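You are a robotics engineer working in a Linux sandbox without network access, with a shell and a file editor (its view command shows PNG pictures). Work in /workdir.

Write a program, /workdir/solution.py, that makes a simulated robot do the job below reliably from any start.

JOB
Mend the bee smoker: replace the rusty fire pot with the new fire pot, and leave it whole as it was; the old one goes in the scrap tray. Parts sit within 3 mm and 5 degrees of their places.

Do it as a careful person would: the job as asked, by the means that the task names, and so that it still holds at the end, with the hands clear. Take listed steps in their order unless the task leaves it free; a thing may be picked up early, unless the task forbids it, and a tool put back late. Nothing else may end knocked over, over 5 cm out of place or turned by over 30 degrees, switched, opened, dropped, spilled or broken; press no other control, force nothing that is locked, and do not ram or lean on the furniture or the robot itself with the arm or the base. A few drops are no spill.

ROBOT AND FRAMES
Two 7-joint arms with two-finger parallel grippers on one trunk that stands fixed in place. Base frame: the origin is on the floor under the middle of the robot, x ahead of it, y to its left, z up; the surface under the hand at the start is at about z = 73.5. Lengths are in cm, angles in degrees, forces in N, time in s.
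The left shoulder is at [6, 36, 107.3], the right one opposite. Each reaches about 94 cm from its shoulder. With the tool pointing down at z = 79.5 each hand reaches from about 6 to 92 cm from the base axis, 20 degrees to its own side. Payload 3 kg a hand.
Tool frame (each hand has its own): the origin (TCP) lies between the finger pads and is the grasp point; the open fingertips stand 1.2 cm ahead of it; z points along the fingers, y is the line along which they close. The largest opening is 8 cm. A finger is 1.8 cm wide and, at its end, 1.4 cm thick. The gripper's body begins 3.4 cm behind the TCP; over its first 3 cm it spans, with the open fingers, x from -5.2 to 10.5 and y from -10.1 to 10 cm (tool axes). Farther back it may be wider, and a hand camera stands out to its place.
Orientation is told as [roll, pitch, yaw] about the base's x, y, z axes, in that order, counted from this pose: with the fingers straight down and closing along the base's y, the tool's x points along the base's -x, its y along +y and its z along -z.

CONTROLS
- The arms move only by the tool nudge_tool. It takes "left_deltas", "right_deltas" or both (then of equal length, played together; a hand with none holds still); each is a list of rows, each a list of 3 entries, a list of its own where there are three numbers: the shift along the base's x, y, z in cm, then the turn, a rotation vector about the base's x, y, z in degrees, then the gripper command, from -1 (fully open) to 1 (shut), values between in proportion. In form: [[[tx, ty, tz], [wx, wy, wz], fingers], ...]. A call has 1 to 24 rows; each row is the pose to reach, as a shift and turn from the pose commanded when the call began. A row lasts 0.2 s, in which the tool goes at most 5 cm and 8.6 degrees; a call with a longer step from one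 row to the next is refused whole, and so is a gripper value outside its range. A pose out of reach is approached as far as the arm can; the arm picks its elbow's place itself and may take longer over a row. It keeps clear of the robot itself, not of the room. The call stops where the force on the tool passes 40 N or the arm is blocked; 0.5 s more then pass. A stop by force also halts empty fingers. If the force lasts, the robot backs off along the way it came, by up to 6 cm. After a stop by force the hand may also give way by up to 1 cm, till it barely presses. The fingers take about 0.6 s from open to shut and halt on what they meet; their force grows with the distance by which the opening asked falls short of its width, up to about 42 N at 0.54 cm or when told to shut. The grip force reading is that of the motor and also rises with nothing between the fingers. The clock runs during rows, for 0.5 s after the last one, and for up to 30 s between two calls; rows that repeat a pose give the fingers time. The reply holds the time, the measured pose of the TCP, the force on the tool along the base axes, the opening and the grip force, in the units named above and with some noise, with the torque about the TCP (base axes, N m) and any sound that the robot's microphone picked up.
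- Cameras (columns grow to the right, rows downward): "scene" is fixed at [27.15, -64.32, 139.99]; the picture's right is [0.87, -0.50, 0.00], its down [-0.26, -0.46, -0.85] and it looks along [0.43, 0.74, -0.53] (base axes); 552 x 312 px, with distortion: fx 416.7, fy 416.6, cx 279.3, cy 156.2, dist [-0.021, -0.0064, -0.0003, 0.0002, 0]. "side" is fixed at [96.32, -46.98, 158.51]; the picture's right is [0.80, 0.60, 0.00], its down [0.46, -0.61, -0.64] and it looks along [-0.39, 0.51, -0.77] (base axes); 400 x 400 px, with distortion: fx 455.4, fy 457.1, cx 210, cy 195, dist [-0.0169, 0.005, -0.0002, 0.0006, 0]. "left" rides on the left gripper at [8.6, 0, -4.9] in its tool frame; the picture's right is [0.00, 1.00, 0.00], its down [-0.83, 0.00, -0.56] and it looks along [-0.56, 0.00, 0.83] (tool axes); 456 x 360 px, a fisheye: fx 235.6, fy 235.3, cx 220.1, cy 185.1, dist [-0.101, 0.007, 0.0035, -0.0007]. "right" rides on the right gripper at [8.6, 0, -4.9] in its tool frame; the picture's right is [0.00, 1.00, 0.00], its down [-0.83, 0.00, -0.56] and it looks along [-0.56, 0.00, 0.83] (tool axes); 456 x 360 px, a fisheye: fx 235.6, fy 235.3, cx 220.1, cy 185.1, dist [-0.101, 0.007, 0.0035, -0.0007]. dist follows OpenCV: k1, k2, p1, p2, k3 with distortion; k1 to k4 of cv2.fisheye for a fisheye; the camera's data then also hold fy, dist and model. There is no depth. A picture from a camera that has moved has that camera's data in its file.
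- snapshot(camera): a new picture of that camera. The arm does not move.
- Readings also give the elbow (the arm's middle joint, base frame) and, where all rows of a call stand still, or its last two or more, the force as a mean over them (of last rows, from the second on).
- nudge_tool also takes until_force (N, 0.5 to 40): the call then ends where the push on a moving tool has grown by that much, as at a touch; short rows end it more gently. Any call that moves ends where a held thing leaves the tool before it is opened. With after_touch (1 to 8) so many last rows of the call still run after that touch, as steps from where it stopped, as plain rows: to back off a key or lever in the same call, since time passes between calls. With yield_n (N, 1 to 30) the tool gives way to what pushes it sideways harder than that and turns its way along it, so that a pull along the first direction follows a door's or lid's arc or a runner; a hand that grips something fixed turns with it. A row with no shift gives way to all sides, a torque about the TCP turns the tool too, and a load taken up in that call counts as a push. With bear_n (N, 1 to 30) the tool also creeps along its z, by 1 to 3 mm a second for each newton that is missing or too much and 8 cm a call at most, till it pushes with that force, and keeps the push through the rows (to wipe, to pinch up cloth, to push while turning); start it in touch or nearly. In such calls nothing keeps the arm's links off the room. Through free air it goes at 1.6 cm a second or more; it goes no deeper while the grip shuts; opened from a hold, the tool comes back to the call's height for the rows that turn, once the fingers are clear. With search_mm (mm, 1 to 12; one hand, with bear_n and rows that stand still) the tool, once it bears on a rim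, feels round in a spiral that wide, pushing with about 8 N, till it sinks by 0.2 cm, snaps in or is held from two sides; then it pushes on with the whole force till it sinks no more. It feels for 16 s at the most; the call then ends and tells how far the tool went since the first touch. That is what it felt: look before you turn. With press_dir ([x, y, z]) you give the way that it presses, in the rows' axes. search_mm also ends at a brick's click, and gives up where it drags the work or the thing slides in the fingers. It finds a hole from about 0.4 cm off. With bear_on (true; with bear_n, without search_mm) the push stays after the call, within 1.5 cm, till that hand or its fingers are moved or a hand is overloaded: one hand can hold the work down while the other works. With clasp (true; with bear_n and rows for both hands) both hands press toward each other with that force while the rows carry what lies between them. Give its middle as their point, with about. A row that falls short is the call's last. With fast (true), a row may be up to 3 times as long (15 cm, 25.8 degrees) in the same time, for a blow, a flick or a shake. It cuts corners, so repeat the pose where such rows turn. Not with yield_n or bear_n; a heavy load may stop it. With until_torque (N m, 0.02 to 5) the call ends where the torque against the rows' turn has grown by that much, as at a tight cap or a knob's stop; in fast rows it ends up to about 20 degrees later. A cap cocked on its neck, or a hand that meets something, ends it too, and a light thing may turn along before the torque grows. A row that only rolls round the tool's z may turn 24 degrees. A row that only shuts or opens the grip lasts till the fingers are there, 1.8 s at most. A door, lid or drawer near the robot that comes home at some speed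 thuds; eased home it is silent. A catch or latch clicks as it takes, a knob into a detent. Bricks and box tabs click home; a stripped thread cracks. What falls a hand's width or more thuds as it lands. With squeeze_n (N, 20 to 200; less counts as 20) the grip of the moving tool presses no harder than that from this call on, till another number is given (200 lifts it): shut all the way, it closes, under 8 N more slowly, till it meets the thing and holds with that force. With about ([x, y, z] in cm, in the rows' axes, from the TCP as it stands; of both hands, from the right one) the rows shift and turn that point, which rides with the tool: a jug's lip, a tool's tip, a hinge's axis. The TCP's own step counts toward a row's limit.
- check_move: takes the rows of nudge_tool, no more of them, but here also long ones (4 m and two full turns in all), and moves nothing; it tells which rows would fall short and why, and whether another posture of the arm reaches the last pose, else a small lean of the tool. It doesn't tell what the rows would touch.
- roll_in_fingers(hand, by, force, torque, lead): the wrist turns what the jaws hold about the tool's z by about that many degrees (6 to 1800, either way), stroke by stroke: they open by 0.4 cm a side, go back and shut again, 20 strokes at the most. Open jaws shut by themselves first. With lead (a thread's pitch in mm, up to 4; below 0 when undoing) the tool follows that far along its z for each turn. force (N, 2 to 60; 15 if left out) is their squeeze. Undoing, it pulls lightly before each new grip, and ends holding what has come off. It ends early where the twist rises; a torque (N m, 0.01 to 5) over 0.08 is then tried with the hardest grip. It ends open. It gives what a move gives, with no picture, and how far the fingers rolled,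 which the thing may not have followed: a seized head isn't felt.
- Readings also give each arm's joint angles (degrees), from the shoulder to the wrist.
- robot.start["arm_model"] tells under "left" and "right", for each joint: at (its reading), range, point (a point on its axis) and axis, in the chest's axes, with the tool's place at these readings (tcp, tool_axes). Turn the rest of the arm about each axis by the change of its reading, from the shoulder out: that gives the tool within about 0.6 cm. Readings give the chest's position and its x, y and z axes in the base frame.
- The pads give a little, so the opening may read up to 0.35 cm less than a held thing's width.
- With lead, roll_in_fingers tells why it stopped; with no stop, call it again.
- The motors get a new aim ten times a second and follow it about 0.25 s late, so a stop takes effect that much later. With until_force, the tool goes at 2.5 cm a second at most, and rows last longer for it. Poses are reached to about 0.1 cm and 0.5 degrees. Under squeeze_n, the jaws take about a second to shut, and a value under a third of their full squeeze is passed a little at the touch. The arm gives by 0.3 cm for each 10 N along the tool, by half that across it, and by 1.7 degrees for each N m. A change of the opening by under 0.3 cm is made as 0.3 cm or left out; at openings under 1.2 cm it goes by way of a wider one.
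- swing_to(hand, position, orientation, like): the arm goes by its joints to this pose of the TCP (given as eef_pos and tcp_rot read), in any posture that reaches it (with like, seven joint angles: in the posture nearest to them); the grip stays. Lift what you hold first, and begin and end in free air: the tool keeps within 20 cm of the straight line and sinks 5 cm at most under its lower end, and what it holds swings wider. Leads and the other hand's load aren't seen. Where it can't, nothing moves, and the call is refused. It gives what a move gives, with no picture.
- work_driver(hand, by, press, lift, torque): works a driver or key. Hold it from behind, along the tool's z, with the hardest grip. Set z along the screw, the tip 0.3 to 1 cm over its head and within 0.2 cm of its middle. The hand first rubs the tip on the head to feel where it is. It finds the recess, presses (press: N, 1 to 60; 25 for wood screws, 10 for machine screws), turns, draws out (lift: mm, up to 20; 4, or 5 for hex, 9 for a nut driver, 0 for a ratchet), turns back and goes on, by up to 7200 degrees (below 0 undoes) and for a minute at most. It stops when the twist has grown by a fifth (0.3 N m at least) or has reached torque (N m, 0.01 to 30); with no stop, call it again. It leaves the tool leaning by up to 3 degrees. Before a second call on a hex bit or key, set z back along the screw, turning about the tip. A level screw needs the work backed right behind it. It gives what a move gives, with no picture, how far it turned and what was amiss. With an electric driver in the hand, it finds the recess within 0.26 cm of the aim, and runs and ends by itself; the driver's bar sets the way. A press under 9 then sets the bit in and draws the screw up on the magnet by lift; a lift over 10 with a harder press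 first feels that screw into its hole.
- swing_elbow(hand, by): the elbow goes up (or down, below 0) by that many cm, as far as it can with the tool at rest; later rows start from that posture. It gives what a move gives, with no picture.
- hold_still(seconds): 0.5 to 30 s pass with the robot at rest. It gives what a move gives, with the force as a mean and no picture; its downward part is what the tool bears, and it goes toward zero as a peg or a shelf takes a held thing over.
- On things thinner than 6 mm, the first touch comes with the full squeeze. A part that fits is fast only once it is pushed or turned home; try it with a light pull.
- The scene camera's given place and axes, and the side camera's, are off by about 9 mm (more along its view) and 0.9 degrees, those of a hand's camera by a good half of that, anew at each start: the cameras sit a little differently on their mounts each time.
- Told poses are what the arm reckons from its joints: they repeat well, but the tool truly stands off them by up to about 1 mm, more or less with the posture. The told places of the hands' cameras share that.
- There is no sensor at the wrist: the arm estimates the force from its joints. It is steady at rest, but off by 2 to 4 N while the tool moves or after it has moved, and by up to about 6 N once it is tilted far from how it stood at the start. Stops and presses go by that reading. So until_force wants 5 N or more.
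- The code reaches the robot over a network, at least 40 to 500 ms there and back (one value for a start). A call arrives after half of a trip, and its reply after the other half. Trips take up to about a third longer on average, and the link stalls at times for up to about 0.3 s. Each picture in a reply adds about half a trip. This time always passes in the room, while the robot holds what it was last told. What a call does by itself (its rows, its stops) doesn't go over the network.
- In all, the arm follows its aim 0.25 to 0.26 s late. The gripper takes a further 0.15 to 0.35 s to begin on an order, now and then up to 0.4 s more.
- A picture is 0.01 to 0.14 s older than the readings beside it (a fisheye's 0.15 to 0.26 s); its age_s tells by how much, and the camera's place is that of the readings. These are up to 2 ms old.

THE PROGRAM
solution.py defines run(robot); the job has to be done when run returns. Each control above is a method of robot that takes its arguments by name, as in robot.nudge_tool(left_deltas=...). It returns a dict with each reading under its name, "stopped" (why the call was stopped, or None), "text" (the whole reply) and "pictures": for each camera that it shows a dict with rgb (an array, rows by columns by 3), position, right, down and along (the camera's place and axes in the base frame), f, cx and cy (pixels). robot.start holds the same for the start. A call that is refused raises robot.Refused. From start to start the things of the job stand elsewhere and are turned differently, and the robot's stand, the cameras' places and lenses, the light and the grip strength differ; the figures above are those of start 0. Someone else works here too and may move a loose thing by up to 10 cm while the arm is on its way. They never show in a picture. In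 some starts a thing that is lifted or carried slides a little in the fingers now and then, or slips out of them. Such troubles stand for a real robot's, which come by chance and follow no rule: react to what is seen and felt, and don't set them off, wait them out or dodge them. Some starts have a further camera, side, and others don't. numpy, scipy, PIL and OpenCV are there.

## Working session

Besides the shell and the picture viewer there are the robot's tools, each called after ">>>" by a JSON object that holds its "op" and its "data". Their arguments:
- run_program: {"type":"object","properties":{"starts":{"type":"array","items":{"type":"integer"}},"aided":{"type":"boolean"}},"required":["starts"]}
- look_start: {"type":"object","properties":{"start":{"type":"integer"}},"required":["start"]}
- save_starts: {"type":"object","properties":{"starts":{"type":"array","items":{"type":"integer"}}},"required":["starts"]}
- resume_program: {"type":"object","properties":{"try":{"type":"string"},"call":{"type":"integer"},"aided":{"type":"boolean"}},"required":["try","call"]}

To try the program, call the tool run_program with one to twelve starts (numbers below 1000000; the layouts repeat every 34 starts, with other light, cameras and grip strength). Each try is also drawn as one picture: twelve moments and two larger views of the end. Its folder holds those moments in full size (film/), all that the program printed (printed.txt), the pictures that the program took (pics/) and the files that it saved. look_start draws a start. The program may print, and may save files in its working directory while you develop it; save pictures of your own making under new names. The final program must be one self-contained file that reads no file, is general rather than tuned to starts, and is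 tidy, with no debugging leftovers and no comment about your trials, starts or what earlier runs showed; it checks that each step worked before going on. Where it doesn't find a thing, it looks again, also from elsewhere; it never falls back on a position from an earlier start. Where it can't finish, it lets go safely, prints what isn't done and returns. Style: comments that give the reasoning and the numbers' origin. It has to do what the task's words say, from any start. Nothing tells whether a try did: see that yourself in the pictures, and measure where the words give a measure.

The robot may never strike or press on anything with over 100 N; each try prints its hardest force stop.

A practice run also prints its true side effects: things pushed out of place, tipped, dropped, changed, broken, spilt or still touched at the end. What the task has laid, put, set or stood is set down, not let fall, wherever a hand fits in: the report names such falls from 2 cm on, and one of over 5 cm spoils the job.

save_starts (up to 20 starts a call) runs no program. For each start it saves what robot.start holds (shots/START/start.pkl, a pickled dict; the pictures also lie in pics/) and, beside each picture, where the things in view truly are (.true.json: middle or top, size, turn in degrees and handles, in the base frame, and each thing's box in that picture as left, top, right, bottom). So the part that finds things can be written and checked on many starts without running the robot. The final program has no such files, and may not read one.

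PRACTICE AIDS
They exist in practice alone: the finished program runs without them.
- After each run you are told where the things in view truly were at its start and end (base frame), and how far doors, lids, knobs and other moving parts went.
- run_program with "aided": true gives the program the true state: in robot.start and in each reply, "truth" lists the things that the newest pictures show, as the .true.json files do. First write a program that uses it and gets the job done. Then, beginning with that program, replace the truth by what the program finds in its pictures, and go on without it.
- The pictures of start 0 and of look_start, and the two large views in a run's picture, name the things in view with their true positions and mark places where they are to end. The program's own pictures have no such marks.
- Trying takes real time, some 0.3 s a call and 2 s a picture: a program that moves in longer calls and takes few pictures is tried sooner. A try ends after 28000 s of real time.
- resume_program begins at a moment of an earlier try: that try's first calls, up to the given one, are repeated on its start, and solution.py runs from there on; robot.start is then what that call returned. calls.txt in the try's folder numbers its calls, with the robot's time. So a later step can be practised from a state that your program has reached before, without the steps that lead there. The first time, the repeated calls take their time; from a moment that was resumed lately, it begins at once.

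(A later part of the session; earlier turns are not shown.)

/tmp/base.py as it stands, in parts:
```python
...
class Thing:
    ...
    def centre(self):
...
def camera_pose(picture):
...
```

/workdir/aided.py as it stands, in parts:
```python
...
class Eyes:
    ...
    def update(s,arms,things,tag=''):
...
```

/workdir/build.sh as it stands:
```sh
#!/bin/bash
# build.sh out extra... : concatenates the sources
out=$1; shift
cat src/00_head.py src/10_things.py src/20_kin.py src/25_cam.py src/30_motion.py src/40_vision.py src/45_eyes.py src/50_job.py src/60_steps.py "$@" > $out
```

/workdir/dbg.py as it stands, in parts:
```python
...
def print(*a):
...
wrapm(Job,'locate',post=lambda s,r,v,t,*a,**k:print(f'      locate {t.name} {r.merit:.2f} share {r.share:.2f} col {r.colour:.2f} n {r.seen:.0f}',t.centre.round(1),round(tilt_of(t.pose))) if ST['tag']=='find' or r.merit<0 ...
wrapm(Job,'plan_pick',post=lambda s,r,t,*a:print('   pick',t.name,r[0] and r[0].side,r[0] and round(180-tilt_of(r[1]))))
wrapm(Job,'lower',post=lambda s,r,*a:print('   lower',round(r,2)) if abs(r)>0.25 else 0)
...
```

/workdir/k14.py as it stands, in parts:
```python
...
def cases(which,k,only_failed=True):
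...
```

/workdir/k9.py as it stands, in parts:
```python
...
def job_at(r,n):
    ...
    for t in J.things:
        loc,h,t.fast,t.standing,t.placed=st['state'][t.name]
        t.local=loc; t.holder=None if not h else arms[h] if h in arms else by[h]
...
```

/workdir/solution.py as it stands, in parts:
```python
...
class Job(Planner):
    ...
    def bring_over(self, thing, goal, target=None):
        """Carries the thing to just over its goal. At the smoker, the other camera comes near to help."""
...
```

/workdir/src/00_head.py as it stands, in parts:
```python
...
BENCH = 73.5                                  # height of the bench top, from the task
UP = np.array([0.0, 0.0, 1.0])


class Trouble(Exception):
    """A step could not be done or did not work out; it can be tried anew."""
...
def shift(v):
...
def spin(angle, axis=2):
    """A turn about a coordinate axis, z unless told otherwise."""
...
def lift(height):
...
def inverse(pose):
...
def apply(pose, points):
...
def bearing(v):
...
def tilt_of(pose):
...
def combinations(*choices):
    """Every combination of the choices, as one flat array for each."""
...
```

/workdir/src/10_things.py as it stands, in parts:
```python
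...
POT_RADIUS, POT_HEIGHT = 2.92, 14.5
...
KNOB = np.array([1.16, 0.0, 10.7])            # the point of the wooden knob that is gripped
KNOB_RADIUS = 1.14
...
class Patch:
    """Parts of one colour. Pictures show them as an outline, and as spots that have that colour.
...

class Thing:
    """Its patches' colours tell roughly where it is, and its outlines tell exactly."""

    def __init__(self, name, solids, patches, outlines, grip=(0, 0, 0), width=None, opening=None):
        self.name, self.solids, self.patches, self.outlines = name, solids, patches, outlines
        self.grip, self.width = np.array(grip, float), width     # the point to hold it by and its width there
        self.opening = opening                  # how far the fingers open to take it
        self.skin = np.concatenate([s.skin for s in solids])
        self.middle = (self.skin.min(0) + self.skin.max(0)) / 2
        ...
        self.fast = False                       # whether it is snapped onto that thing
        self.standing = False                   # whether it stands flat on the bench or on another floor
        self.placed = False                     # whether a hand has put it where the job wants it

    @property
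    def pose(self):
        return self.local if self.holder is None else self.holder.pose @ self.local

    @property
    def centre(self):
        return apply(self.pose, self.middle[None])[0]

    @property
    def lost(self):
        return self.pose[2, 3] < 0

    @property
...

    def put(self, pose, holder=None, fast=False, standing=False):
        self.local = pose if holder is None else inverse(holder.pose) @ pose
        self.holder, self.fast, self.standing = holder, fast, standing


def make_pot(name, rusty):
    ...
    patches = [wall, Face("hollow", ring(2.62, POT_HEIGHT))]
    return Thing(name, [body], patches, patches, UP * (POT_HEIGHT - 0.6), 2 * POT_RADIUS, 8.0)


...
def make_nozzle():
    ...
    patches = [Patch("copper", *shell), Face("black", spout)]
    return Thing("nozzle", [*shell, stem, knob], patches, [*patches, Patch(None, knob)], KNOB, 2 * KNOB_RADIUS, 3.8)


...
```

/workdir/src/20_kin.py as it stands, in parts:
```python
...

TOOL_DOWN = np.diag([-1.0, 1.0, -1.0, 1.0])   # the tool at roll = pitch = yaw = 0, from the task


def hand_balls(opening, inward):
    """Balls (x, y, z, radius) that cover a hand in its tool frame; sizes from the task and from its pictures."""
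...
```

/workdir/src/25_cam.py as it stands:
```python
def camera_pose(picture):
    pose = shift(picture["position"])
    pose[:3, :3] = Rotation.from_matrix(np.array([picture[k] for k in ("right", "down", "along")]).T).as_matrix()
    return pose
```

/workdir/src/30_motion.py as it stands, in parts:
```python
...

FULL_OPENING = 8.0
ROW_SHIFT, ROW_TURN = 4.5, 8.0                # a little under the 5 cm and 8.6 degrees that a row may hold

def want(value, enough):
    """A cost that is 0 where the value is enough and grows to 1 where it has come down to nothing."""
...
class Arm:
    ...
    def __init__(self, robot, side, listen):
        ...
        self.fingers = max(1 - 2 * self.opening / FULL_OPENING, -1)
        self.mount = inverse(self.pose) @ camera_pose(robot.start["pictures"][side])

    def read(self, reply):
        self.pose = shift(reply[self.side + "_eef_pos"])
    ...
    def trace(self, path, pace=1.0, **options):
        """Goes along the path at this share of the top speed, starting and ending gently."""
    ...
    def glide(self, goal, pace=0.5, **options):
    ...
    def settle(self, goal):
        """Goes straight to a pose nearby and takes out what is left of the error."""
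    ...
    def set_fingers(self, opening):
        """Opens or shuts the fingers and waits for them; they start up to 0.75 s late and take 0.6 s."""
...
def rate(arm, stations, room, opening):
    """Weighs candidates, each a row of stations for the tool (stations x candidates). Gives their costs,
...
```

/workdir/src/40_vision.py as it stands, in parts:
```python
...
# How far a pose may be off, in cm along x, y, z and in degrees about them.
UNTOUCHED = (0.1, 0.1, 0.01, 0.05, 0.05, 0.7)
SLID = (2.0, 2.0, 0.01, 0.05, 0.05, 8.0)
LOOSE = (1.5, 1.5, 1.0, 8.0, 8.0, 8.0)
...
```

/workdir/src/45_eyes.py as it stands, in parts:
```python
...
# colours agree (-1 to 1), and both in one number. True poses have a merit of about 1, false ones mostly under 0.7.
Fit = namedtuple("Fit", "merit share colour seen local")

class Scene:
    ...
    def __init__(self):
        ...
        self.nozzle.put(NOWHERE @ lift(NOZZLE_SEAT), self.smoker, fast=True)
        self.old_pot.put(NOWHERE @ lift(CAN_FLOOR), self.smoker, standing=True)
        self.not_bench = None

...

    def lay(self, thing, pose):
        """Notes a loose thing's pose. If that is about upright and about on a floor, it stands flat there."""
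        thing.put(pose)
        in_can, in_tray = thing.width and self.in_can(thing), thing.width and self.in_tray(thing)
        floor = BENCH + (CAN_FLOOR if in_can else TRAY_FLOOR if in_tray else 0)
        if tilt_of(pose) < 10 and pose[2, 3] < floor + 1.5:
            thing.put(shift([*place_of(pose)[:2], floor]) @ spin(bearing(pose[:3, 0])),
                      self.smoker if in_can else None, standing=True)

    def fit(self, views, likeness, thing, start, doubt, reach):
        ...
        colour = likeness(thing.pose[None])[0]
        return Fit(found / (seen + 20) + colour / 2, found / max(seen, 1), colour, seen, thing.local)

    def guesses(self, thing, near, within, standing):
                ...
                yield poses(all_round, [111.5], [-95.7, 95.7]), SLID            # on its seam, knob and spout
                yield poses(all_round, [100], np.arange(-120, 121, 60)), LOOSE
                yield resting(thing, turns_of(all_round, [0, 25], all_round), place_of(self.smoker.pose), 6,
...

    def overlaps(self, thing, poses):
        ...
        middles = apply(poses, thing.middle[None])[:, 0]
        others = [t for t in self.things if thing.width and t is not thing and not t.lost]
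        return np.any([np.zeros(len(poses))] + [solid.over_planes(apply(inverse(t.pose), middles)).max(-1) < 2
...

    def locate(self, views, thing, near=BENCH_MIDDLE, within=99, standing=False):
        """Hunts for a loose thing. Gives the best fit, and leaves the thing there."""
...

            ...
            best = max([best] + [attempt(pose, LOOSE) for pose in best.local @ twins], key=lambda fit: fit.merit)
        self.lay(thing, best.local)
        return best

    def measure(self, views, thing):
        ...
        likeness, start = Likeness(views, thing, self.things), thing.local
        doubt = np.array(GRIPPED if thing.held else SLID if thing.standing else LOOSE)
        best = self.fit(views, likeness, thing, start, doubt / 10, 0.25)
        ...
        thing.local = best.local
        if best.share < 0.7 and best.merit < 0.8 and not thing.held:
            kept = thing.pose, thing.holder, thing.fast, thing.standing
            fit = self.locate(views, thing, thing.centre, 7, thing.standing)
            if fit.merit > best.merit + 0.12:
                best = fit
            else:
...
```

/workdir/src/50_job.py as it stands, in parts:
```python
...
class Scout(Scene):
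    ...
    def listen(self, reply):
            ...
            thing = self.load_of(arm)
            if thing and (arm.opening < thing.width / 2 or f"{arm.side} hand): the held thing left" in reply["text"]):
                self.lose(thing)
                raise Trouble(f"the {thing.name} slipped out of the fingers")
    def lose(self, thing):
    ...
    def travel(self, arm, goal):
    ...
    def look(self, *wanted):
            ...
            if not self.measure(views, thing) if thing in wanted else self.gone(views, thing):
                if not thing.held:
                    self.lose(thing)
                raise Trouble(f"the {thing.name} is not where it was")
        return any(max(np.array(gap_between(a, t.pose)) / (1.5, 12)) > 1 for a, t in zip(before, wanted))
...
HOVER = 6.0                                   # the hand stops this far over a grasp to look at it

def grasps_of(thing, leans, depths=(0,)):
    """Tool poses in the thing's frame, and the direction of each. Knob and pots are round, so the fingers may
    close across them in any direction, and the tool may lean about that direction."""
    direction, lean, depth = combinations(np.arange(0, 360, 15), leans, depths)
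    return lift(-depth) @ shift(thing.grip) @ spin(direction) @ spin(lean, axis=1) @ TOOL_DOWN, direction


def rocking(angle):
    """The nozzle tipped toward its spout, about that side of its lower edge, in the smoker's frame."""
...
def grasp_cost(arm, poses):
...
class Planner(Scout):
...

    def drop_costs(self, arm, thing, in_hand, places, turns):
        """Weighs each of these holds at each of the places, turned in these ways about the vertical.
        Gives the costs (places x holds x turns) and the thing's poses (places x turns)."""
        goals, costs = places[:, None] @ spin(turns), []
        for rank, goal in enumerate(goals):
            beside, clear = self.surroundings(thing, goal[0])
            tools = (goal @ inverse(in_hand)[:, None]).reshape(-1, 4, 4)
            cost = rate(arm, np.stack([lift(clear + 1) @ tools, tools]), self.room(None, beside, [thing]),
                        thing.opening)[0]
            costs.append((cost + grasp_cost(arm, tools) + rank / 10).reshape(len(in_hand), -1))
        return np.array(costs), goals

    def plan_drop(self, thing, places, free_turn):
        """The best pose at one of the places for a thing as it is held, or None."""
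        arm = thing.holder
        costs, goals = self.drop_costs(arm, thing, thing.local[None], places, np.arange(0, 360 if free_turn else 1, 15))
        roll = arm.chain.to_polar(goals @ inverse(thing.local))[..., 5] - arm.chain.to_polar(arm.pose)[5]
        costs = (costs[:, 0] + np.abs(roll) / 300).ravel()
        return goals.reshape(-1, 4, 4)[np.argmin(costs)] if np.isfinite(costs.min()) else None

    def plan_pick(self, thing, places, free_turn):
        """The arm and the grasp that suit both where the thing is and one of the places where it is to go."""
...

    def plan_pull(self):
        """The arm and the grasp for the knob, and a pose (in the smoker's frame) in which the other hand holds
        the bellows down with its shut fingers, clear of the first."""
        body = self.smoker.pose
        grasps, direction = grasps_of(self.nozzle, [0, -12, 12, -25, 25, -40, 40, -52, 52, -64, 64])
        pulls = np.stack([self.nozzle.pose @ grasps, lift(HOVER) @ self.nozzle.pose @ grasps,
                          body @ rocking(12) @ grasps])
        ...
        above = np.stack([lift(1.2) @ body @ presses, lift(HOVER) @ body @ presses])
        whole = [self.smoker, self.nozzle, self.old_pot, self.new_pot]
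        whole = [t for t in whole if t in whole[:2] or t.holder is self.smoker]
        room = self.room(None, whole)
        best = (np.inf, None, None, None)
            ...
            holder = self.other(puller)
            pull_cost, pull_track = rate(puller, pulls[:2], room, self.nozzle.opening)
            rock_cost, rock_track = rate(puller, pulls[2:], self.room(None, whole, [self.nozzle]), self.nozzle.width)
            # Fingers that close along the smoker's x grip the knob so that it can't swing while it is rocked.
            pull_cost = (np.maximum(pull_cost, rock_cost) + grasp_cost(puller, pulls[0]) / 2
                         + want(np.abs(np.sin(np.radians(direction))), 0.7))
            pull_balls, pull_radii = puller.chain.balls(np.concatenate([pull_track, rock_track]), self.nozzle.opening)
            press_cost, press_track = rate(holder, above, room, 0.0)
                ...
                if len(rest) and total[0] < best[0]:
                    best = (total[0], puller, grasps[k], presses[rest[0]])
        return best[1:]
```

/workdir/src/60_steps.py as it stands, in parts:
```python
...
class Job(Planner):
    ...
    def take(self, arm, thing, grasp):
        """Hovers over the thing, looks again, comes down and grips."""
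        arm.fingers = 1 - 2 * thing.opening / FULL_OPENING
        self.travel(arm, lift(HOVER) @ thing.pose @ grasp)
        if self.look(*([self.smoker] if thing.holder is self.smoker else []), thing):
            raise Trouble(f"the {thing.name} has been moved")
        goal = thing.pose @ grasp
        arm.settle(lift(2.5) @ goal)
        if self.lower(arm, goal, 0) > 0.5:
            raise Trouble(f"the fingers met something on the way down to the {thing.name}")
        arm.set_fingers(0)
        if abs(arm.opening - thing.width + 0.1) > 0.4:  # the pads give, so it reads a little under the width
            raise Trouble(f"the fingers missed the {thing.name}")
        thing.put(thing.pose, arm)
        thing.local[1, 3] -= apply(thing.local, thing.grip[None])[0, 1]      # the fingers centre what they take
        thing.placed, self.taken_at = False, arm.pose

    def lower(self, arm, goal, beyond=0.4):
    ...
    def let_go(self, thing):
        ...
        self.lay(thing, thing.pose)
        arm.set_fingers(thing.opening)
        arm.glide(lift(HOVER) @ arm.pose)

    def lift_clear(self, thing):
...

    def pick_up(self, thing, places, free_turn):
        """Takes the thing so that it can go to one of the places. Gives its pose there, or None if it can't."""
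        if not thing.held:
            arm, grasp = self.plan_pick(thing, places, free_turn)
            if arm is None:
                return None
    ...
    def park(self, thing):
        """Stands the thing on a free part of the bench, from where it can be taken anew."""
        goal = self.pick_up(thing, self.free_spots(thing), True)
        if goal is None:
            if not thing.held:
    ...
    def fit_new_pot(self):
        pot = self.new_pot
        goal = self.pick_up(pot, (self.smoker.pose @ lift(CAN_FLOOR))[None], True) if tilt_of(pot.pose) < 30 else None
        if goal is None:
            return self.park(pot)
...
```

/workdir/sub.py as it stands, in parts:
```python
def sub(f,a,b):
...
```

```bash
cd /workdir && cp -r src old/src_before_wall && cat > e1.py <<'EOF'
from sub import sub
T,V,E,J,S,M='src/10_things.py','src/40_vision.py','src/45_eyes.py','src/50_job.py','src/60_steps.py','src/30_motion.py'
sub(T,'''class Thing:
    """Its patches' colours tell roughly where it is, and its outlines tell exactly."""

    def __init__(self, name, solids, patches, outlines, grip=(0, 0, 0), width=None, opening=None):
        self.name, self.solids, self.patches, self.outlines = name, solids, patches, outlines
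        self.grip, self.width = np.array(grip, float), width     # the point to hold it by and its width there
        self.opening = opening                  # how far the fingers open to take it
''','''# A tool pose in a thing's frame, or a stack of them; how thick the thing is there and how far the fingers open for
# it; and how far they go in along the tool at the end, where they can't come straight down.
Grasp = namedtuple("Grasp", "pose width opening inset", defaults=[0])

# For a part that stands, for one that lies and is to be stood up, and for one that is only moved as it lies.
Grasps = namedtuple("Grasps", "standing lying spare")

STEEP, SLANTED = (0, 12, 25, 40, 55), (35, 45, 55, 65, 75, 90, 105)      # leans of the tool from a part's axis
SHORT = lift(-0.25)                           # what lies is held a little short, so that the tips miss the bench


def across(point, leans, depths=(0,)):
    """Tool poses at something round whose axis goes up through the point. The fingers may close across it in
    any direction, and the tool may lean either way about that direction."""
    direction, lean, depth = combinations(np.arange(0, 360, 15), np.union1d(leans, np.negative(leans)), depths)
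    return lift(-depth) @ shift(point) @ spin(direction) @ spin(lean, axis=1) @ TOOL_DOWN


class Thing:
    """Its patches' colours tell roughly where it is, and its outlines tell exactly."""

    def __init__(self, name, solids, patches, outlines, grip=(0, 0, 0), grasps=None):
        self.name, self.solids, self.patches, self.outlines = name, solids, patches, outlines
        self.grip = np.array(grip, float)       # the point to hold it by
        self.grasps = grasps                    # None for what is never picked up
''')
sub(T,'''        self.standing = False                   # whether it stands flat on the bench or on another floor
''','''        self.flat = False                       # whether it stands or lies on a floor in a way that is known
''')
sub(T,'''    def put(self, pose, holder=None, fast=False, standing=False):
        self.local = pose if holder is None else inverse(holder.pose) @ pose
        self.holder, self.fast, self.standing = holder, fast, standing
''','''    @property
    def fallen(self):
        return tilt_of(self.pose) > 30

    @property
    def standing(self):
        return self.flat and not self.fallen

    def put(self, pose, holder=None, fast=False, flat=False):
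        self.local = pose if holder is None else inverse(holder.pose) @ pose
        self.holder, self.fast, self.flat = holder, fast, flat
''')
sub(T,'''    return Thing(name, [body], patches, patches, UP * (POT_HEIGHT - 0.6), 2 * POT_RADIUS, 8.0)
''','''    top = UP * (POT_HEIGHT - 0.6)
    poses = (across(top, STEEP), across(top, SLANTED, (0, 2.5, 5)) @ SHORT,
             across(top, (45, 65, 90, 115, 135), (0, 3.3, 6.6, 10, 13.3)) @ SHORT)
    return Thing(name, [body], patches, patches, top, Grasps(*[Grasp(p, 2 * POT_RADIUS, FULL_OPENING) for p in poses]))
''')
sub(T,'''    return Thing("nozzle", [*shell, stem, knob], patches, [*patches, Patch(None, knob)], KNOB, 2 * KNOB_RADIUS, 3.8)
''','''    by_knob = [Grasp(p, 2 * KNOB_RADIUS, 3.8) for p in (across(KNOB, STEEP), across(KNOB, SLANTED) @ SHORT)]
    # Where the knob can't be got at, the open end mostly can: one finger goes inside, and they pinch the wall.
    place, lean, roll = combinations(np.arange(0, 360, 15), np.arange(-45, 46, 15), [0, 180])
    by_wall = Grasp(spin(place) @ shift([0, 4, 0.5]) @ spin(lean, axis=1) @ spin(roll), 0, 3.0, 3.0)
    return Thing("nozzle", [*shell, stem, knob], patches, [*patches, Patch(None, knob)], KNOB,
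                 Grasps(*by_knob, by_wall))
''')
sub('src/00_head.py','''UP = np.array([0.0, 0.0, 1.0])
''','''FULL_OPENING = 8.0                            # of the fingers, from the task
TOOL_DOWN = np.diag([-1.0, 1.0, -1.0, 1.0])   # the tool at roll = pitch = yaw = 0, from the task
UP = np.array([0.0, 0.0, 1.0])
''')
sub('src/20_kin.py','''TOOL_DOWN = np.diag([-1.0, 1.0, -1.0, 1.0])   # the tool at roll = pitch = yaw = 0, from the task


''','')
sub(M,'''FULL_OPENING = 8.0
''','')
sub(M,'''        self.mount = inverse(self.pose) @ camera_pose(robot.start["pictures"][side])
''','''        self.mount = inverse(self.pose) @ camera_pose(robot.start["pictures"][side])
        self.grasp = None                       # by which it holds its load
''')
sub(V,'''UNTOUCHED = (0.1, 0.1, 0.01, 0.05, 0.05, 0.7)
''','')
# eyes
sub(E,'''Fit = namedtuple("Fit", "merit share colour seen local")''','''Fit = namedtuple("Fit", "merit share colour seen local doubt")''')
sub(E,'self.smoker, standing=True)\n        self.not_bench','self.smoker, flat=True)\n        self.not_bench')
sub(E,'''    def lay(self, thing, pose):
        """Notes a loose thing's pose. If that is about upright and about on a floor, it stands flat there."""
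        thing.put(pose)
        in_can, in_tray = thing.width and self.in_can(thing), thing.width and self.in_tray(thing)
''','''    def lay(self, thing, pose, flat=False):
        """Notes a loose thing's pose. If that is about upright and about on a floor, it stands flat there."""
        thing.put(pose, flat=flat)
        in_can, in_tray = thing.grasps and self.in_can(thing), thing.grasps and self.in_tray(thing)
''')
sub(E,'self.smoker if in_can else None, standing=True)','self.smoker if in_can else None, flat=True)')
sub(E,'colour, seen, thing.local)','colour, seen, thing.local, doubt)')
sub(E,'''                yield poses(all_round, [100],''','''                yield poses(all_round, [90], [-138.5, 138.5]), SLID             # on its skirt and spout
                yield poses(all_round, [100],''')
sub(E,'if thing.width and t is not thing','if thing.grasps and t is not thing')
sub(E,'''        self.lay(thing, best.local)
''','''        self.lay(thing, best.local, best.doubt is SLID)
''')
sub(E,'SLID if thing.standing else LOOSE)','SLID if thing.flat else LOOSE)')
sub(E,'''        if best.share < 0.7 and best.merit < 0.8 and not thing.held:
            kept = thing.pose, thing.holder, thing.fast, thing.standing
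            fit = self.locate(views, thing, thing.centre, 7, thing.standing)
            if fit.merit > best.merit + 0.12:
''','''        if not thing.held and (thing.fallen or best.share < 0.7 and best.merit < 0.8):      # what lies may roll
            kept = thing.pose, thing.holder, thing.fast, thing.flat
            fit = self.locate(views, thing, thing.centre, 7, thing.standing)
            if fit.merit > best.merit + (-0.05 if thing.fallen and not kept[3] else 0.12):
''')
# job
sub(J,'''            if thing and (arm.opening < thing.width / 2 or f"{arm.side} hand): the held thing left" in reply["text"]):
''','''            told = f"{arm.side} hand): the held thing left" in reply["text"]
            if thing and (told or arm.opening < arm.grasp.width / 2 - 0.2):
''')
sub(J,'''                if not thing.held:
                    self.lose(thing)
                raise Trouble(f"the {thing.name} is not''','''                if not (thing.held and thing.holder.grasp.width):       # unless the opening vouches for it
                    self.lose(thing)
                raise Trouble(f"the {thing.name} is not''')
sub(J,'''def grasps_of(thing, leans, depths=(0,)):
    """Tool poses in the thing's frame, and the direction of each. Knob and pots are round, so the fingers may
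    close across them in any direction, and the tool may lean about that direction."""
    direction, lean, depth = combinations(np.arange(0, 360, 15), leans, depths)
    return lift(-depth) @ shift(thing.grip) @ spin(direction) @ spin(lean, axis=1) @ TOOL_DOWN, direction


''','')
sub(J,'''    def drop_costs(self, arm, thing, in_hand, places, turns):
        """Weighs each of these holds at each of the places, turned in these ways about the vertical.
        Gives the costs (places x holds x turns) and the thing's poses (places x turns)."""
''','''    def better_lies(self, thing):
        """Poses at the free spots from which a fallen thing could be stood up: as it lies, but turned about."""
        spots, kept = self.free_spots(thing), (thing.pose, thing.holder, thing.fast, thing.flat)
        turned = spin(np.arange(90, 271, 45) - bearing(thing.pose[:3, 2])) @ shift(-thing.centre) @ thing.pose
        good = []
        for pose in (spots[:, None] @ lift(-apply(turned, thing.skin)[..., 2].min(-1)) @ turned).reshape(-1, 4, 4):
            thing.put(pose)
            if len(good) < 12 and self.plan_pick(thing, thing.grasps.lying, spots[:2], True)[0]:
                good.append(pose)
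        thing.put(*kept)
        return np.array(good)

    def drop_costs(self, arm, thing, grasps, places, turns):
        """Weighs each of these grasps at each of the places, turned in these ways about the thing's axis.
        Gives the costs (places x grasps x turns) and the thing's poses (places x turns)."""
''')
sub(J,'''            tools = (goal @ inverse(in_hand)[:, None]).reshape(-1, 4, 4)
            cost = rate(arm, np.stack([lift(clear + 1) @ tools, tools]), self.room(None, beside, [thing]),
                        thing.opening)[0]
            costs.append((cost + grasp_cost(arm, tools) + rank / 10).reshape(len(in_hand), -1))
''','''            tools = (goal @ grasps.pose[:, None]).reshape(-1, 4, 4)
            cost = rate(arm, np.stack([lift(clear + 1) @ tools, tools]), self.room(None, beside, [thing]),
                        grasps.opening)[0]
            costs.append((cost + grasp_cost(arm, tools) + rank / 10).reshape(len(grasps.pose), -1))
''')
sub(J,'''        arm = thing.holder
        costs, goals = self.drop_costs(arm, thing, thing.local[None], places, np.arange(0, 360 if free_turn else 1, 15))
''','''        arm = thing.holder
        costs, goals = self.drop_costs(arm, thing, arm.grasp._replace(pose=inverse(thing.local)[None]), places,
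                                       np.arange(0, 360 if free_turn else 1, 15))
''')
a=open(J).read(); i=a.index('    def plan_pick('); k=a.index('    def plan_pull(')
a=a[:i]+'''    def plan_pick(self, thing, grasps, places, free_turn):
        """The arm and the grasp that suit both where the thing is and one of the places where it is to go."""
        beside, clear = self.surroundings(thing, thing.pose)
        room = self.room(None, [thing, *beside], [thing] if grasps.inset else [])
        tools, best = thing.pose @ grasps.pose, (np.inf, None, None)
        for arm in self.arms:
            cost = rate(arm, np.stack([lift(max(clear, HOVER)) @ tools, tools]), room, grasps.opening)[0]
            cost += grasp_cost(arm, tools) + (tools[:, 2, 1] / 0.3) ** 2        # fingers that close level
            short = np.argsort(cost)[:min(40, np.isfinite(cost).sum())]
            if len(short):
                total = cost[short] + self.drop_costs(arm, thing, grasps._replace(pose=grasps.pose[short]), places,
                                                      np.arange(0, 360 if free_turn else 1, 30))[0].min((0, 2))
                if total.min() < best[0]:
                    best = (total.min(), arm, grasps._replace(pose=grasps.pose[short[np.argmin(total)]]))
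        return best[1:]

'''+a[k:]
open(J,'w').write(a)
sub(J,'''        body = self.smoker.pose
        grasps, direction = grasps_of(self.nozzle, [0, -12, 12, -25, 25, -40, 40, -52, 52, -64, 64])
''','''        body, knob = self.smoker.pose, self.nozzle.grasps.standing
        grasps = across(KNOB, (0, 12, 25, 40, 52, 64))
''')
sub(J,'''        whole = [self.smoker, self.nozzle, self.old_pot, self.new_pot]
        whole = [t for t in whole if t in whole[:2] or t.holder is self.smoker]
''','''        whole = [self.smoker, self.nozzle] + [t for t in self.things if t.holder is self.smoker]
''')
sub(J,'pulls[:2], room, self.nozzle.opening)','pulls[:2], room, knob.opening)')
sub(J,'[self.nozzle]), self.nozzle.width)','[self.nozzle]), knob.width)')
sub(J,'''            pull_cost = (np.maximum(pull_cost, rock_cost) + grasp_cost(puller, pulls[0]) / 2
                         + want(np.abs(np.sin(np.radians(direction))), 0.7))
''','''            pull_cost = (np.maximum(pull_cost, rock_cost) + grasp_cost(puller, pulls[0]) / 2
                         + want(np.abs(grasps[:, 0, 1]), 0.7))
''')
sub(J,'rock_track]), self.nozzle.opening)','rock_track]), knob.opening)')
sub(J,'puller, grasps[k], presses','puller, knob._replace(pose=grasps[k]), presses')
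# steps
sub(S,'''        arm.fingers = 1 - 2 * thing.opening / FULL_OPENING
        self.travel(arm, lift(HOVER) @ thing.pose @ grasp)
''','''        arm.fingers = 1 - 2 * grasp.opening / FULL_OPENING
        entry = grasp.pose @ lift(-grasp.inset)
        self.travel(arm, lift(HOVER) @ thing.pose @ entry)
''')
sub(S,'''        goal = thing.pose @ grasp
        arm.settle(lift(2.5) @ goal)
        if self.lower(arm, goal, 0) > 0.5:
            raise Trouble(f"the fingers met something on the way down to the {thing.name}")
        arm.set_fingers(0)
        if abs(arm.opening - thing.width + 0.1) > 0.4:  # the pads give, so it reads a little under the width
            raise Trouble(f"the fingers missed the {thing.name}")
        thing.put(thing.pose, arm)
        thing.local[1, 3] -= apply(thing.local, thing.grip[None])[0, 1]      # the fingers centre what they take
        thing.placed, self.taken_at = False, arm.pose
''','''        arm.settle(lift(2.5) @ thing.pose @ entry)
        if self.lower(arm, thing.pose @ entry, 0) > 0.5:
            raise Trouble(f"the fingers met something on the way down to the {thing.name}")
        if grasp.inset:
            arm.glide(thing.pose @ grasp.pose, 0.11)
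        arm.set_fingers(0)
        if abs(arm.opening - grasp.width + 0.1) > 0.4:  # the pads give, so it reads a little under the width
            raise Trouble(f"the fingers missed the {thing.name}")
        thing.put(thing.pose, arm)
        thing.local[1, 3] -= (thing.local @ grasp.pose)[1, 3]                   # the fingers centre what they take
        thing.placed, arm.grasp, self.taken_at = False, grasp, arm.pose
''')
sub(S,'''        arm.set_fingers(thing.opening)
        arm.glide(lift(HOVER) @ arm.pose)
''','''        arm.set_fingers(arm.grasp.opening)
        entry = arm.pose @ lift(-arm.grasp.inset)
        arm.trace([entry, lift(HOVER) @ entry], 0.5)
''')
sub(S,'''    def pick_up(self, thing, places, free_turn):
        """Takes the thing so that it can go to one of the places. Gives its pose there, or None if it can't."""
        if not thing.held:
            arm, grasp = self.plan_pick(thing, places, free_turn)
''','''    def pick_up(self, thing, places, free_turn, grasps=None):
        """Takes the thing so that it can go to one of the places. Gives its pose there, or None if it can't."""
        if not thing.held:
            usual = thing.grasps.lying if thing.fallen else thing.grasps.standing
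            arm, grasp = self.plan_pick(thing, grasps or usual, places, free_turn)
''')
sub(S,'''        """Stands the thing on a free part of the bench, from where it can be taken anew."""
        goal = self.pick_up(thing, self.free_spots(thing), True)
''','''        """Stands the thing on a free part of the bench, from where it can be taken anew. If it lies so that this
        can't be done in one go, it is first laid better."""
        goal = self.pick_up(thing, self.free_spots(thing), True)
        lies = self.better_lies(thing) if goal is None and thing.fallen else []
        if len(lies):
            goal = self.pick_up(thing, lies, thing is not self.nozzle, thing.grasps.spare)
''')
sub(S,'''[None], True) if tilt_of(pot.pose) < 30 else None
''','''[None], True)
''')
sub(S,'''        goal = self.pick_up(pot, (self''','''        goal = None if pot.fallen else self.pick_up(pot, (self''')
sub('dbg.py',"round(180-tilt_of(r[1]))))","(round(180-tilt_of(r[1].pose)),r[1].width)) if not ST.get('quiet') else 0)\nwrapm(Job,'better_lies',pre=lambda s,t:ST.update(quiet=1),post=lambda s,r,t:(ST.update(quiet=0),print('   lies',len(r))))")
for f in('dbg.py','k9.py','off.py'):
    a=open(f).read().replace('t.standing','t.flat'); open(f,'w').write(a)
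EOF
python e1.py && grep -n "width\|\.opening" src/5* src/6* | cut -c1-170
```

```text
src/50_job.py:19:            if thing and (told or arm.opening < arm.grasp.width / 2 - 0.2):
src/50_job.py:88:                if not (thing.held and thing.holder.grasp.width):       # unless the opening vouches for it
src/50_job.py:221:                        grasps.opening)[0]
src/50_job.py:240:            cost = rate(arm, np.stack([lift(max(clear, HOVER)) @ tools, tools]), room, grasps.opening)[0]
src/50_job.py:267:            pull_cost, pull_track = rate(puller, pulls[:2], room, knob.opening)
src/50_job.py:268:            rock_cost, rock_track = rate(puller, pulls[2:], self.room(None, whole, [self.nozzle]), knob.width)
src/50_job.py:272:            pull_balls, pull_radii = puller.chain.balls(np.concatenate([pull_track, rock_track]), knob.opening)
src/60_steps.py:20:        arm.fingers = 1 - 2 * grasp.opening / FULL_OPENING
src/60_steps.py:31:        if abs(arm.opening - grasp.width + 0.1) > 0.4:  # the pads give, so it reads a little under the width
src/60_steps.py:50:        arm.set_fingers(arm.grasp.opening)
src/60_steps.py:217:                arm.set_fingers(min(arm.opening + 1.6, FULL_OPENING) if arm.opening > 0.5 else 0)
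```

```bash
cd /workdir && export OMP_NUM_THREADS=1 OPENBLAS_NUM_THREADS=1 && cat > k18.py <<'EOF'
exec(open('k14.py').read())
which,k=sys.argv[1],int(sys.argv[2]); n=[0,0]
for r,i,gap,J,t in cases(which,k):
    t0=time.time(); lies=J.better_lies(t); t1=time.time()
    a,g=J.plan_pick(t,t.grasps.spare,lies,which!='nozzle') if len(lies) else (None,None)
    print(r,i,t.centre.round(),round(bearing(t.pose[:3,2])),len(lies),a and a.side,a and (round(180-tilt_of(t.pose@g.pose)),(t.pose@g.pose)[2,1].round(2)),round(t1-t0),round(time.time()-t1),flush=True); n[a is not None]+=1
print(n)
EOF
(timeout 1500 python k18.py nozzle 0 > /tmp/w0.txt 2>&1 &); sleep 2; timeout 560 python k18.py new 1; cat /tmp/w0.txt
```

```text
026_start103 1 [ 74. -26.  76.] -166 12 None None 13 1
026_start103 2 [ 70. -29.  76.] 163 12 right (25, np.float64(0.0)) 16 2
026_start103 4 [ 92. -24.  76.] 14 12 right (0, np.float64(0.0)) 24 0
026_start129 5 [83. -7. 76.] 48 12 right (0, np.float64(0.0)) 12 1
027_start108 0 [89.  9. 76.] 71 12 None None 17 0
027_start108 1 [ 92. -11.  76.] -67 12 None None 14 0
027_start108 2 [87.  0. 76.] -104 12 None None 12 0
027_start114 2 [ 85. -13.  76.] 47 12 right (0, np.float64(0.0)) 14 1
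027_start114 4 [59.  0. 76.] -35 12 left (0, np.float64(0.0)) 35 8
027_start114 6 [ 54. -22.  76.] 25 12 right (0, np.float64(0.0)) 18 3
027_start116 7 [ 96. -29.  76.] 1 12 right (25, np.float64(0.0)) 21 1
027_start118 0 [63. -7. 76.] -151 12 right (0, np.float64(0.0)) 18 3
027_start120 5 [ 50. -13.  76.] -49 12 left (0, np.float64(0.0)) 34 8
027_start120 6 [ 72. -18.  76.] -136 12 right (0, np.float64(0.0)) 22 1
[4, 10]
026_start102 2 [72.  2. 76.] 10 12 left (24, np.float64(-0.09)) 16 2
026_start102 7 [78. -7. 77.] -49 12 right (45, np.float64(-0.06)) 27 2
026_start105 3 [76. -9. 77.] -134 12 None None 20 0
026_start105 5 [ 83. -29.  76.] 99 12 right (63, np.float64(-0.85)) 11 0
026_start105 6 [ 59. -51.  76.] 21 12 right (24, np.float64(-0.09)) 11 1
026_start107 0 [ 61. -15.  76.] -8 12 left (24, np.float64(-0.09)) 14 3
026_start107 2 [ 56. -33.  76.] 59 12 right (24, np.float64(-0.09)) 15 1
026_start107 6 [59. -4. 76.] -72 12 right (24, np.float64(-0.09)) 15 3
026_start107 7 [63. -4. 76.] -53 12 right (24, np.float64(0.09)) 14 3
026_start113 2 [74. 11. 77.] -63 12 left (45, np.float64(-0.06)) 21 1
026_start113 7 [76. 11. 76.] -9 12 left (24, np.float64(0.09)) 12 2
026_start128 0 [ 67. -24.  76.] -90 12 right (24, np.float64(0.09)) 14 2
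026_start128 1 [ 63. -20.  76.] -53 12 right (24, np.float64(-0.09)) 12 2
026_start128 2 [ 65. -18.  76.] -22 12 right (24, np.float64(0.09)) 12 2
026_start128 5 [ 65. -20.  76.] -57 12 right (24, np.float64(0.09)) 12 2
026_start128 6 [ 70. -22.  76.] -104 12 right (31, np.float64(-0.38)) 13 2
026_start128 7 [85. -2. 76.] -23 12 right (24, np.float64(-0.09)) 12 1
027_start112 0 [87. 13. 76.] -121 12 None None 11 0
```

```bash
cd /workdir && cat > test_wall.py <<'EOF'


# lays the nozzle over by hand once, and refuses the first knob grasp, to practise the wall pinch
_sd=Job.set_down; _pp=Job.plan_pick
def sd(s,thing,goal,target=None):
    if thing is s.nozzle and not ST.get('dropped'):
        ST['dropped']=1; arm=thing.holder
        s.bring_over(thing,goal,target); arm.glide(lift(2.5)@arm.pose)
        opts=[arm.pose@spin(a,axis=1) for a in(55,-55)]
        arm.glide(max(opts,key=lambda p:tilt_of(p)),0.4)
        c=thing.centre; s.lose(thing); arm.set_fingers(5); arm.glide(lift(8)@arm.pose); ST['refuse']=1
        raise Trouble('test drop')
    return _sd(s,thing,goal,target)
def pp(s,thing,grasps,*a):
    if ST.get('refuse') and not ST.get('quiet') and grasps is thing.grasps.lying: ST['refuse']=0; return None,None
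    return _pp(s,thing,grasps,*a)
Job.set_down=sd; Job.plan_pick=pp
EOF
./build.sh solution.py dbg.py test_wall.py; sleep 200; tail -20 /tmp/w0.txt
```

```text
026_start128 2 [ 65. -18.  76.] -22 12 right (24, np.float64(0.09)) 12 2
026_start128 5 [ 65. -20.  76.] -57 12 right (24, np.float64(0.09)) 12 2
026_start128 6 [ 70. -22.  76.] -104 12 right (31, np.float64(-0.38)) 13 2
026_start128 7 [85. -2. 76.] -23 12 right (24, np.float64(-0.09)) 12 1
027_start112 0 [87. 13. 76.] -121 12 None None 11 0
027_start112 1 [59. -2. 76.] -31 12 right (24, np.float64(0.09)) 14 3
027_start112 3 [94. 29. 76.] -88 12 left (37, np.float64(-0.54)) 10 0
027_start112 5 [92.  4. 76.] 27 12 None None 13 1
027_start112 7 [92. 13. 76.] -18 12 left (25, np.float64(0.15)) 12 1
027_start115 0 [ 83. -33.  76.] -176 12 None None 12 0
027_start115 1 [67. -4. 76.] -126 12 left (24, np.float64(0.09)) 12 1
027_start115 4 [ 76. -31.  76.] 142 12 right (24, np.float64(0.09)) 12 0
027_start115 6 [ 87. -18.  76.] 98 12 right (25, np.float64(-0.15)) 13 1
027_start117 0 [78. 18. 76.] -82 12 left (24, np.float64(-0.09)) 15 1
027_start117 2 [92. 31. 77.] -3 12 left (51, np.float64(-0.45)) 9 0
027_start117 4 [ 89. -15.  76.] -95 12 None None 11 0
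027_start117 6 [81. 15. 76.] -9 12 left (24, np.float64(-0.09)) 13 1
027_start117 7 [85. 29. 76.] -3 12 left (24, np.float64(-0.09)) 10 0
027_start119 0 [45. -4. 76.] -47 12 right (25, np.float64(-0.15)) 16 3
027_start119 1 [59.  2. 76.] -63 12 right (24, np.float64(-0.09)) 15 2
```

>>> {"op": "run_program", "data": {"starts": [110,102,113,128], "aided": true}}

```text
start 110: the program ran to its end; ended at 535 s after 192 calls; force stops 0; side effects: none; picture: runs/028_start110/film.png
truly, at the start (base frame, cm): bee smoker middle [79.6, -4.7, 79.9], turned -72.0 degrees; new fire pot middle [63.5, -23.0, 80.7], turned -141.0 degrees; smoker nozzle middle [78.4, -0.9, 91.0], turned -72.0 degrees; porch scrap top [71.3, 20.7, 73.9], turned -106.0 degrees; scrap tray middle [71.3, 20.7, 75.0], turned -106.0 degrees
truly, at the end (base frame, cm): bee smoker middle [79.8, -4.4, 79.9], turned -75.0 degrees; new fire pot middle [63.5, -23.0, 80.7], turned -141.0 degrees; smoker nozzle middle [56.5, -3.0, 79.5], turned 15.0 degrees; rusty fire pot middle [78.7, -0.9, 81.1], turned -74.0 degrees; porch scrap top [71.3, 20.9, 73.9], turned -105.0 degrees; scrap tray middle [71.3, 20.9, 75.0], turned -105.0 degrees
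Stopped: too many mishaps. Not done: rusty fire pot into the scrap tray, new fire pot into the can, nozzle back on.
END nozzle [ -3.28 -22.14 -11.5 ] yaw 90.0 tilt 0 cpu 211 ['test drop', 'fingers missed nozzle', 'fingers missed nozzle', 'nozzle slipped', 'nozzle slipped', 'nozzle slipped']

start 102: the program ran to its end; ended at 571 s after 219 calls; force stops 0; side effects: none; picture: runs/028_start102/film.png
truly, at the start (base frame, cm): bee smoker middle [73.9, -18.1, 79.9], turned -97.0 degrees; new fire pot middle [63.5, -19.2, 80.7], turned -79.0 degrees; smoker nozzle middle [74.4, -14.1, 91.0], turned -97.0 degrees; porch scrap top [66.8, 19.1, 73.9], turned -102.0 degrees; scrap tray middle [66.8, 19.1, 75.0], turned -102.0 degrees
truly, at the end (base frame, cm): bee smoker middle [73.9, -17.9, 79.9], turned -97.0 degrees; new fire pot middle [74.4, -14.4, 81.2], turned -78.0 degrees; smoker nozzle middle [74.4, -13.9, 91.0], turned -97.0 degrees; rusty fire pot middle [66.8, 19.0, 81.2], turned -73.0 degrees; porch scrap top [66.8, 19.1, 73.9], turned -102.0 degrees; scrap tray middle [66.8, 19.1, 75.0], turned -102.0 degrees
END nozzle [0.07 0.01 0.  ] yaw 0.0 tilt 0 cpu 205 ['test drop', 'fingers missed nozzle', 'nozzle has been moved', 'fingers missed nozzle', 'nozzle has been moved', 'new pot slipped']

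start 113: the program ran to its end; ended at 407 s after 176 calls; force stops 0; side effects: none; picture: runs/028_start113/film.png
truly, at the start (base frame, cm): bee smoker middle [71.2, -2.3, 79.9], turned -39.0 degrees; new fire pot middle [55.4, -9.1, 80.7], turned 126.0 degrees; smoker nozzle middle [68.1, 0.2, 91.0], turned -39.0 degrees; porch scrap top [82.0, 26.3, 73.9], turned -54.0 degrees
truly, at the end (base frame, cm): bee smoker middle [70.6, -1.8, 79.9], turned -38.0 degrees; new fire pot middle [67.8, 0.3, 81.2], turned 130.0 degrees; smoker nozzle middle [67.6, 0.5, 91.1], turned -37.0 degrees; rusty fire pot middle [82.1, 26.2, 81.2], turned -9.0 degrees; porch scrap top [82.0, 26.3, 73.9], turned -54.0 degrees
END nozzle [ 0.32 -0.03  0.1 ] yaw 1.0 tilt 1 cpu 113 ['test drop', 'fingers missed nozzle', 'nozzle is not where it was']

start 128: the program ran to its end; ended at 478 s after 188 calls; force stops 2, the hardest at 44 N; side effects: none; picture: runs/028_start128/film.png
truly, at the start (base frame, cm): bee smoker middle [80.6, -16.9, 79.9], turned -83.0 degrees; new fire pot middle [61.7, -33.4, 80.7], turned -114.0 degrees; smoker nozzle middle [80.1, -12.9, 91.0], turned -83.0 degrees; porch scrap top [59.4, 8.0, 73.9], turned -114.0 degrees; scrap tray middle [59.4, 8.0, 75.0], turned -114.0 degrees
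truly, at the end (base frame, cm): bee smoker middle [80.0, -16.7, 79.9], turned -83.0 degrees; new fire pot middle [79.6, -13.1, 81.2], turned -111.0 degrees; smoker nozzle middle [79.5, -12.7, 91.0], turned -84.0 degrees; rusty fire pot middle [59.5, 7.9, 81.2], turned -54.0 degrees; porch scrap top [59.4, 8.0, 73.9], turned -114.0 degrees
END nozzle [ 0.07 -0.01  0.  ] yaw -1.0 tilt 0 cpu 124 ['test drop', 'no free place for left hand', 'fingers missed nozzle', 'fingers missed nozzle']
```

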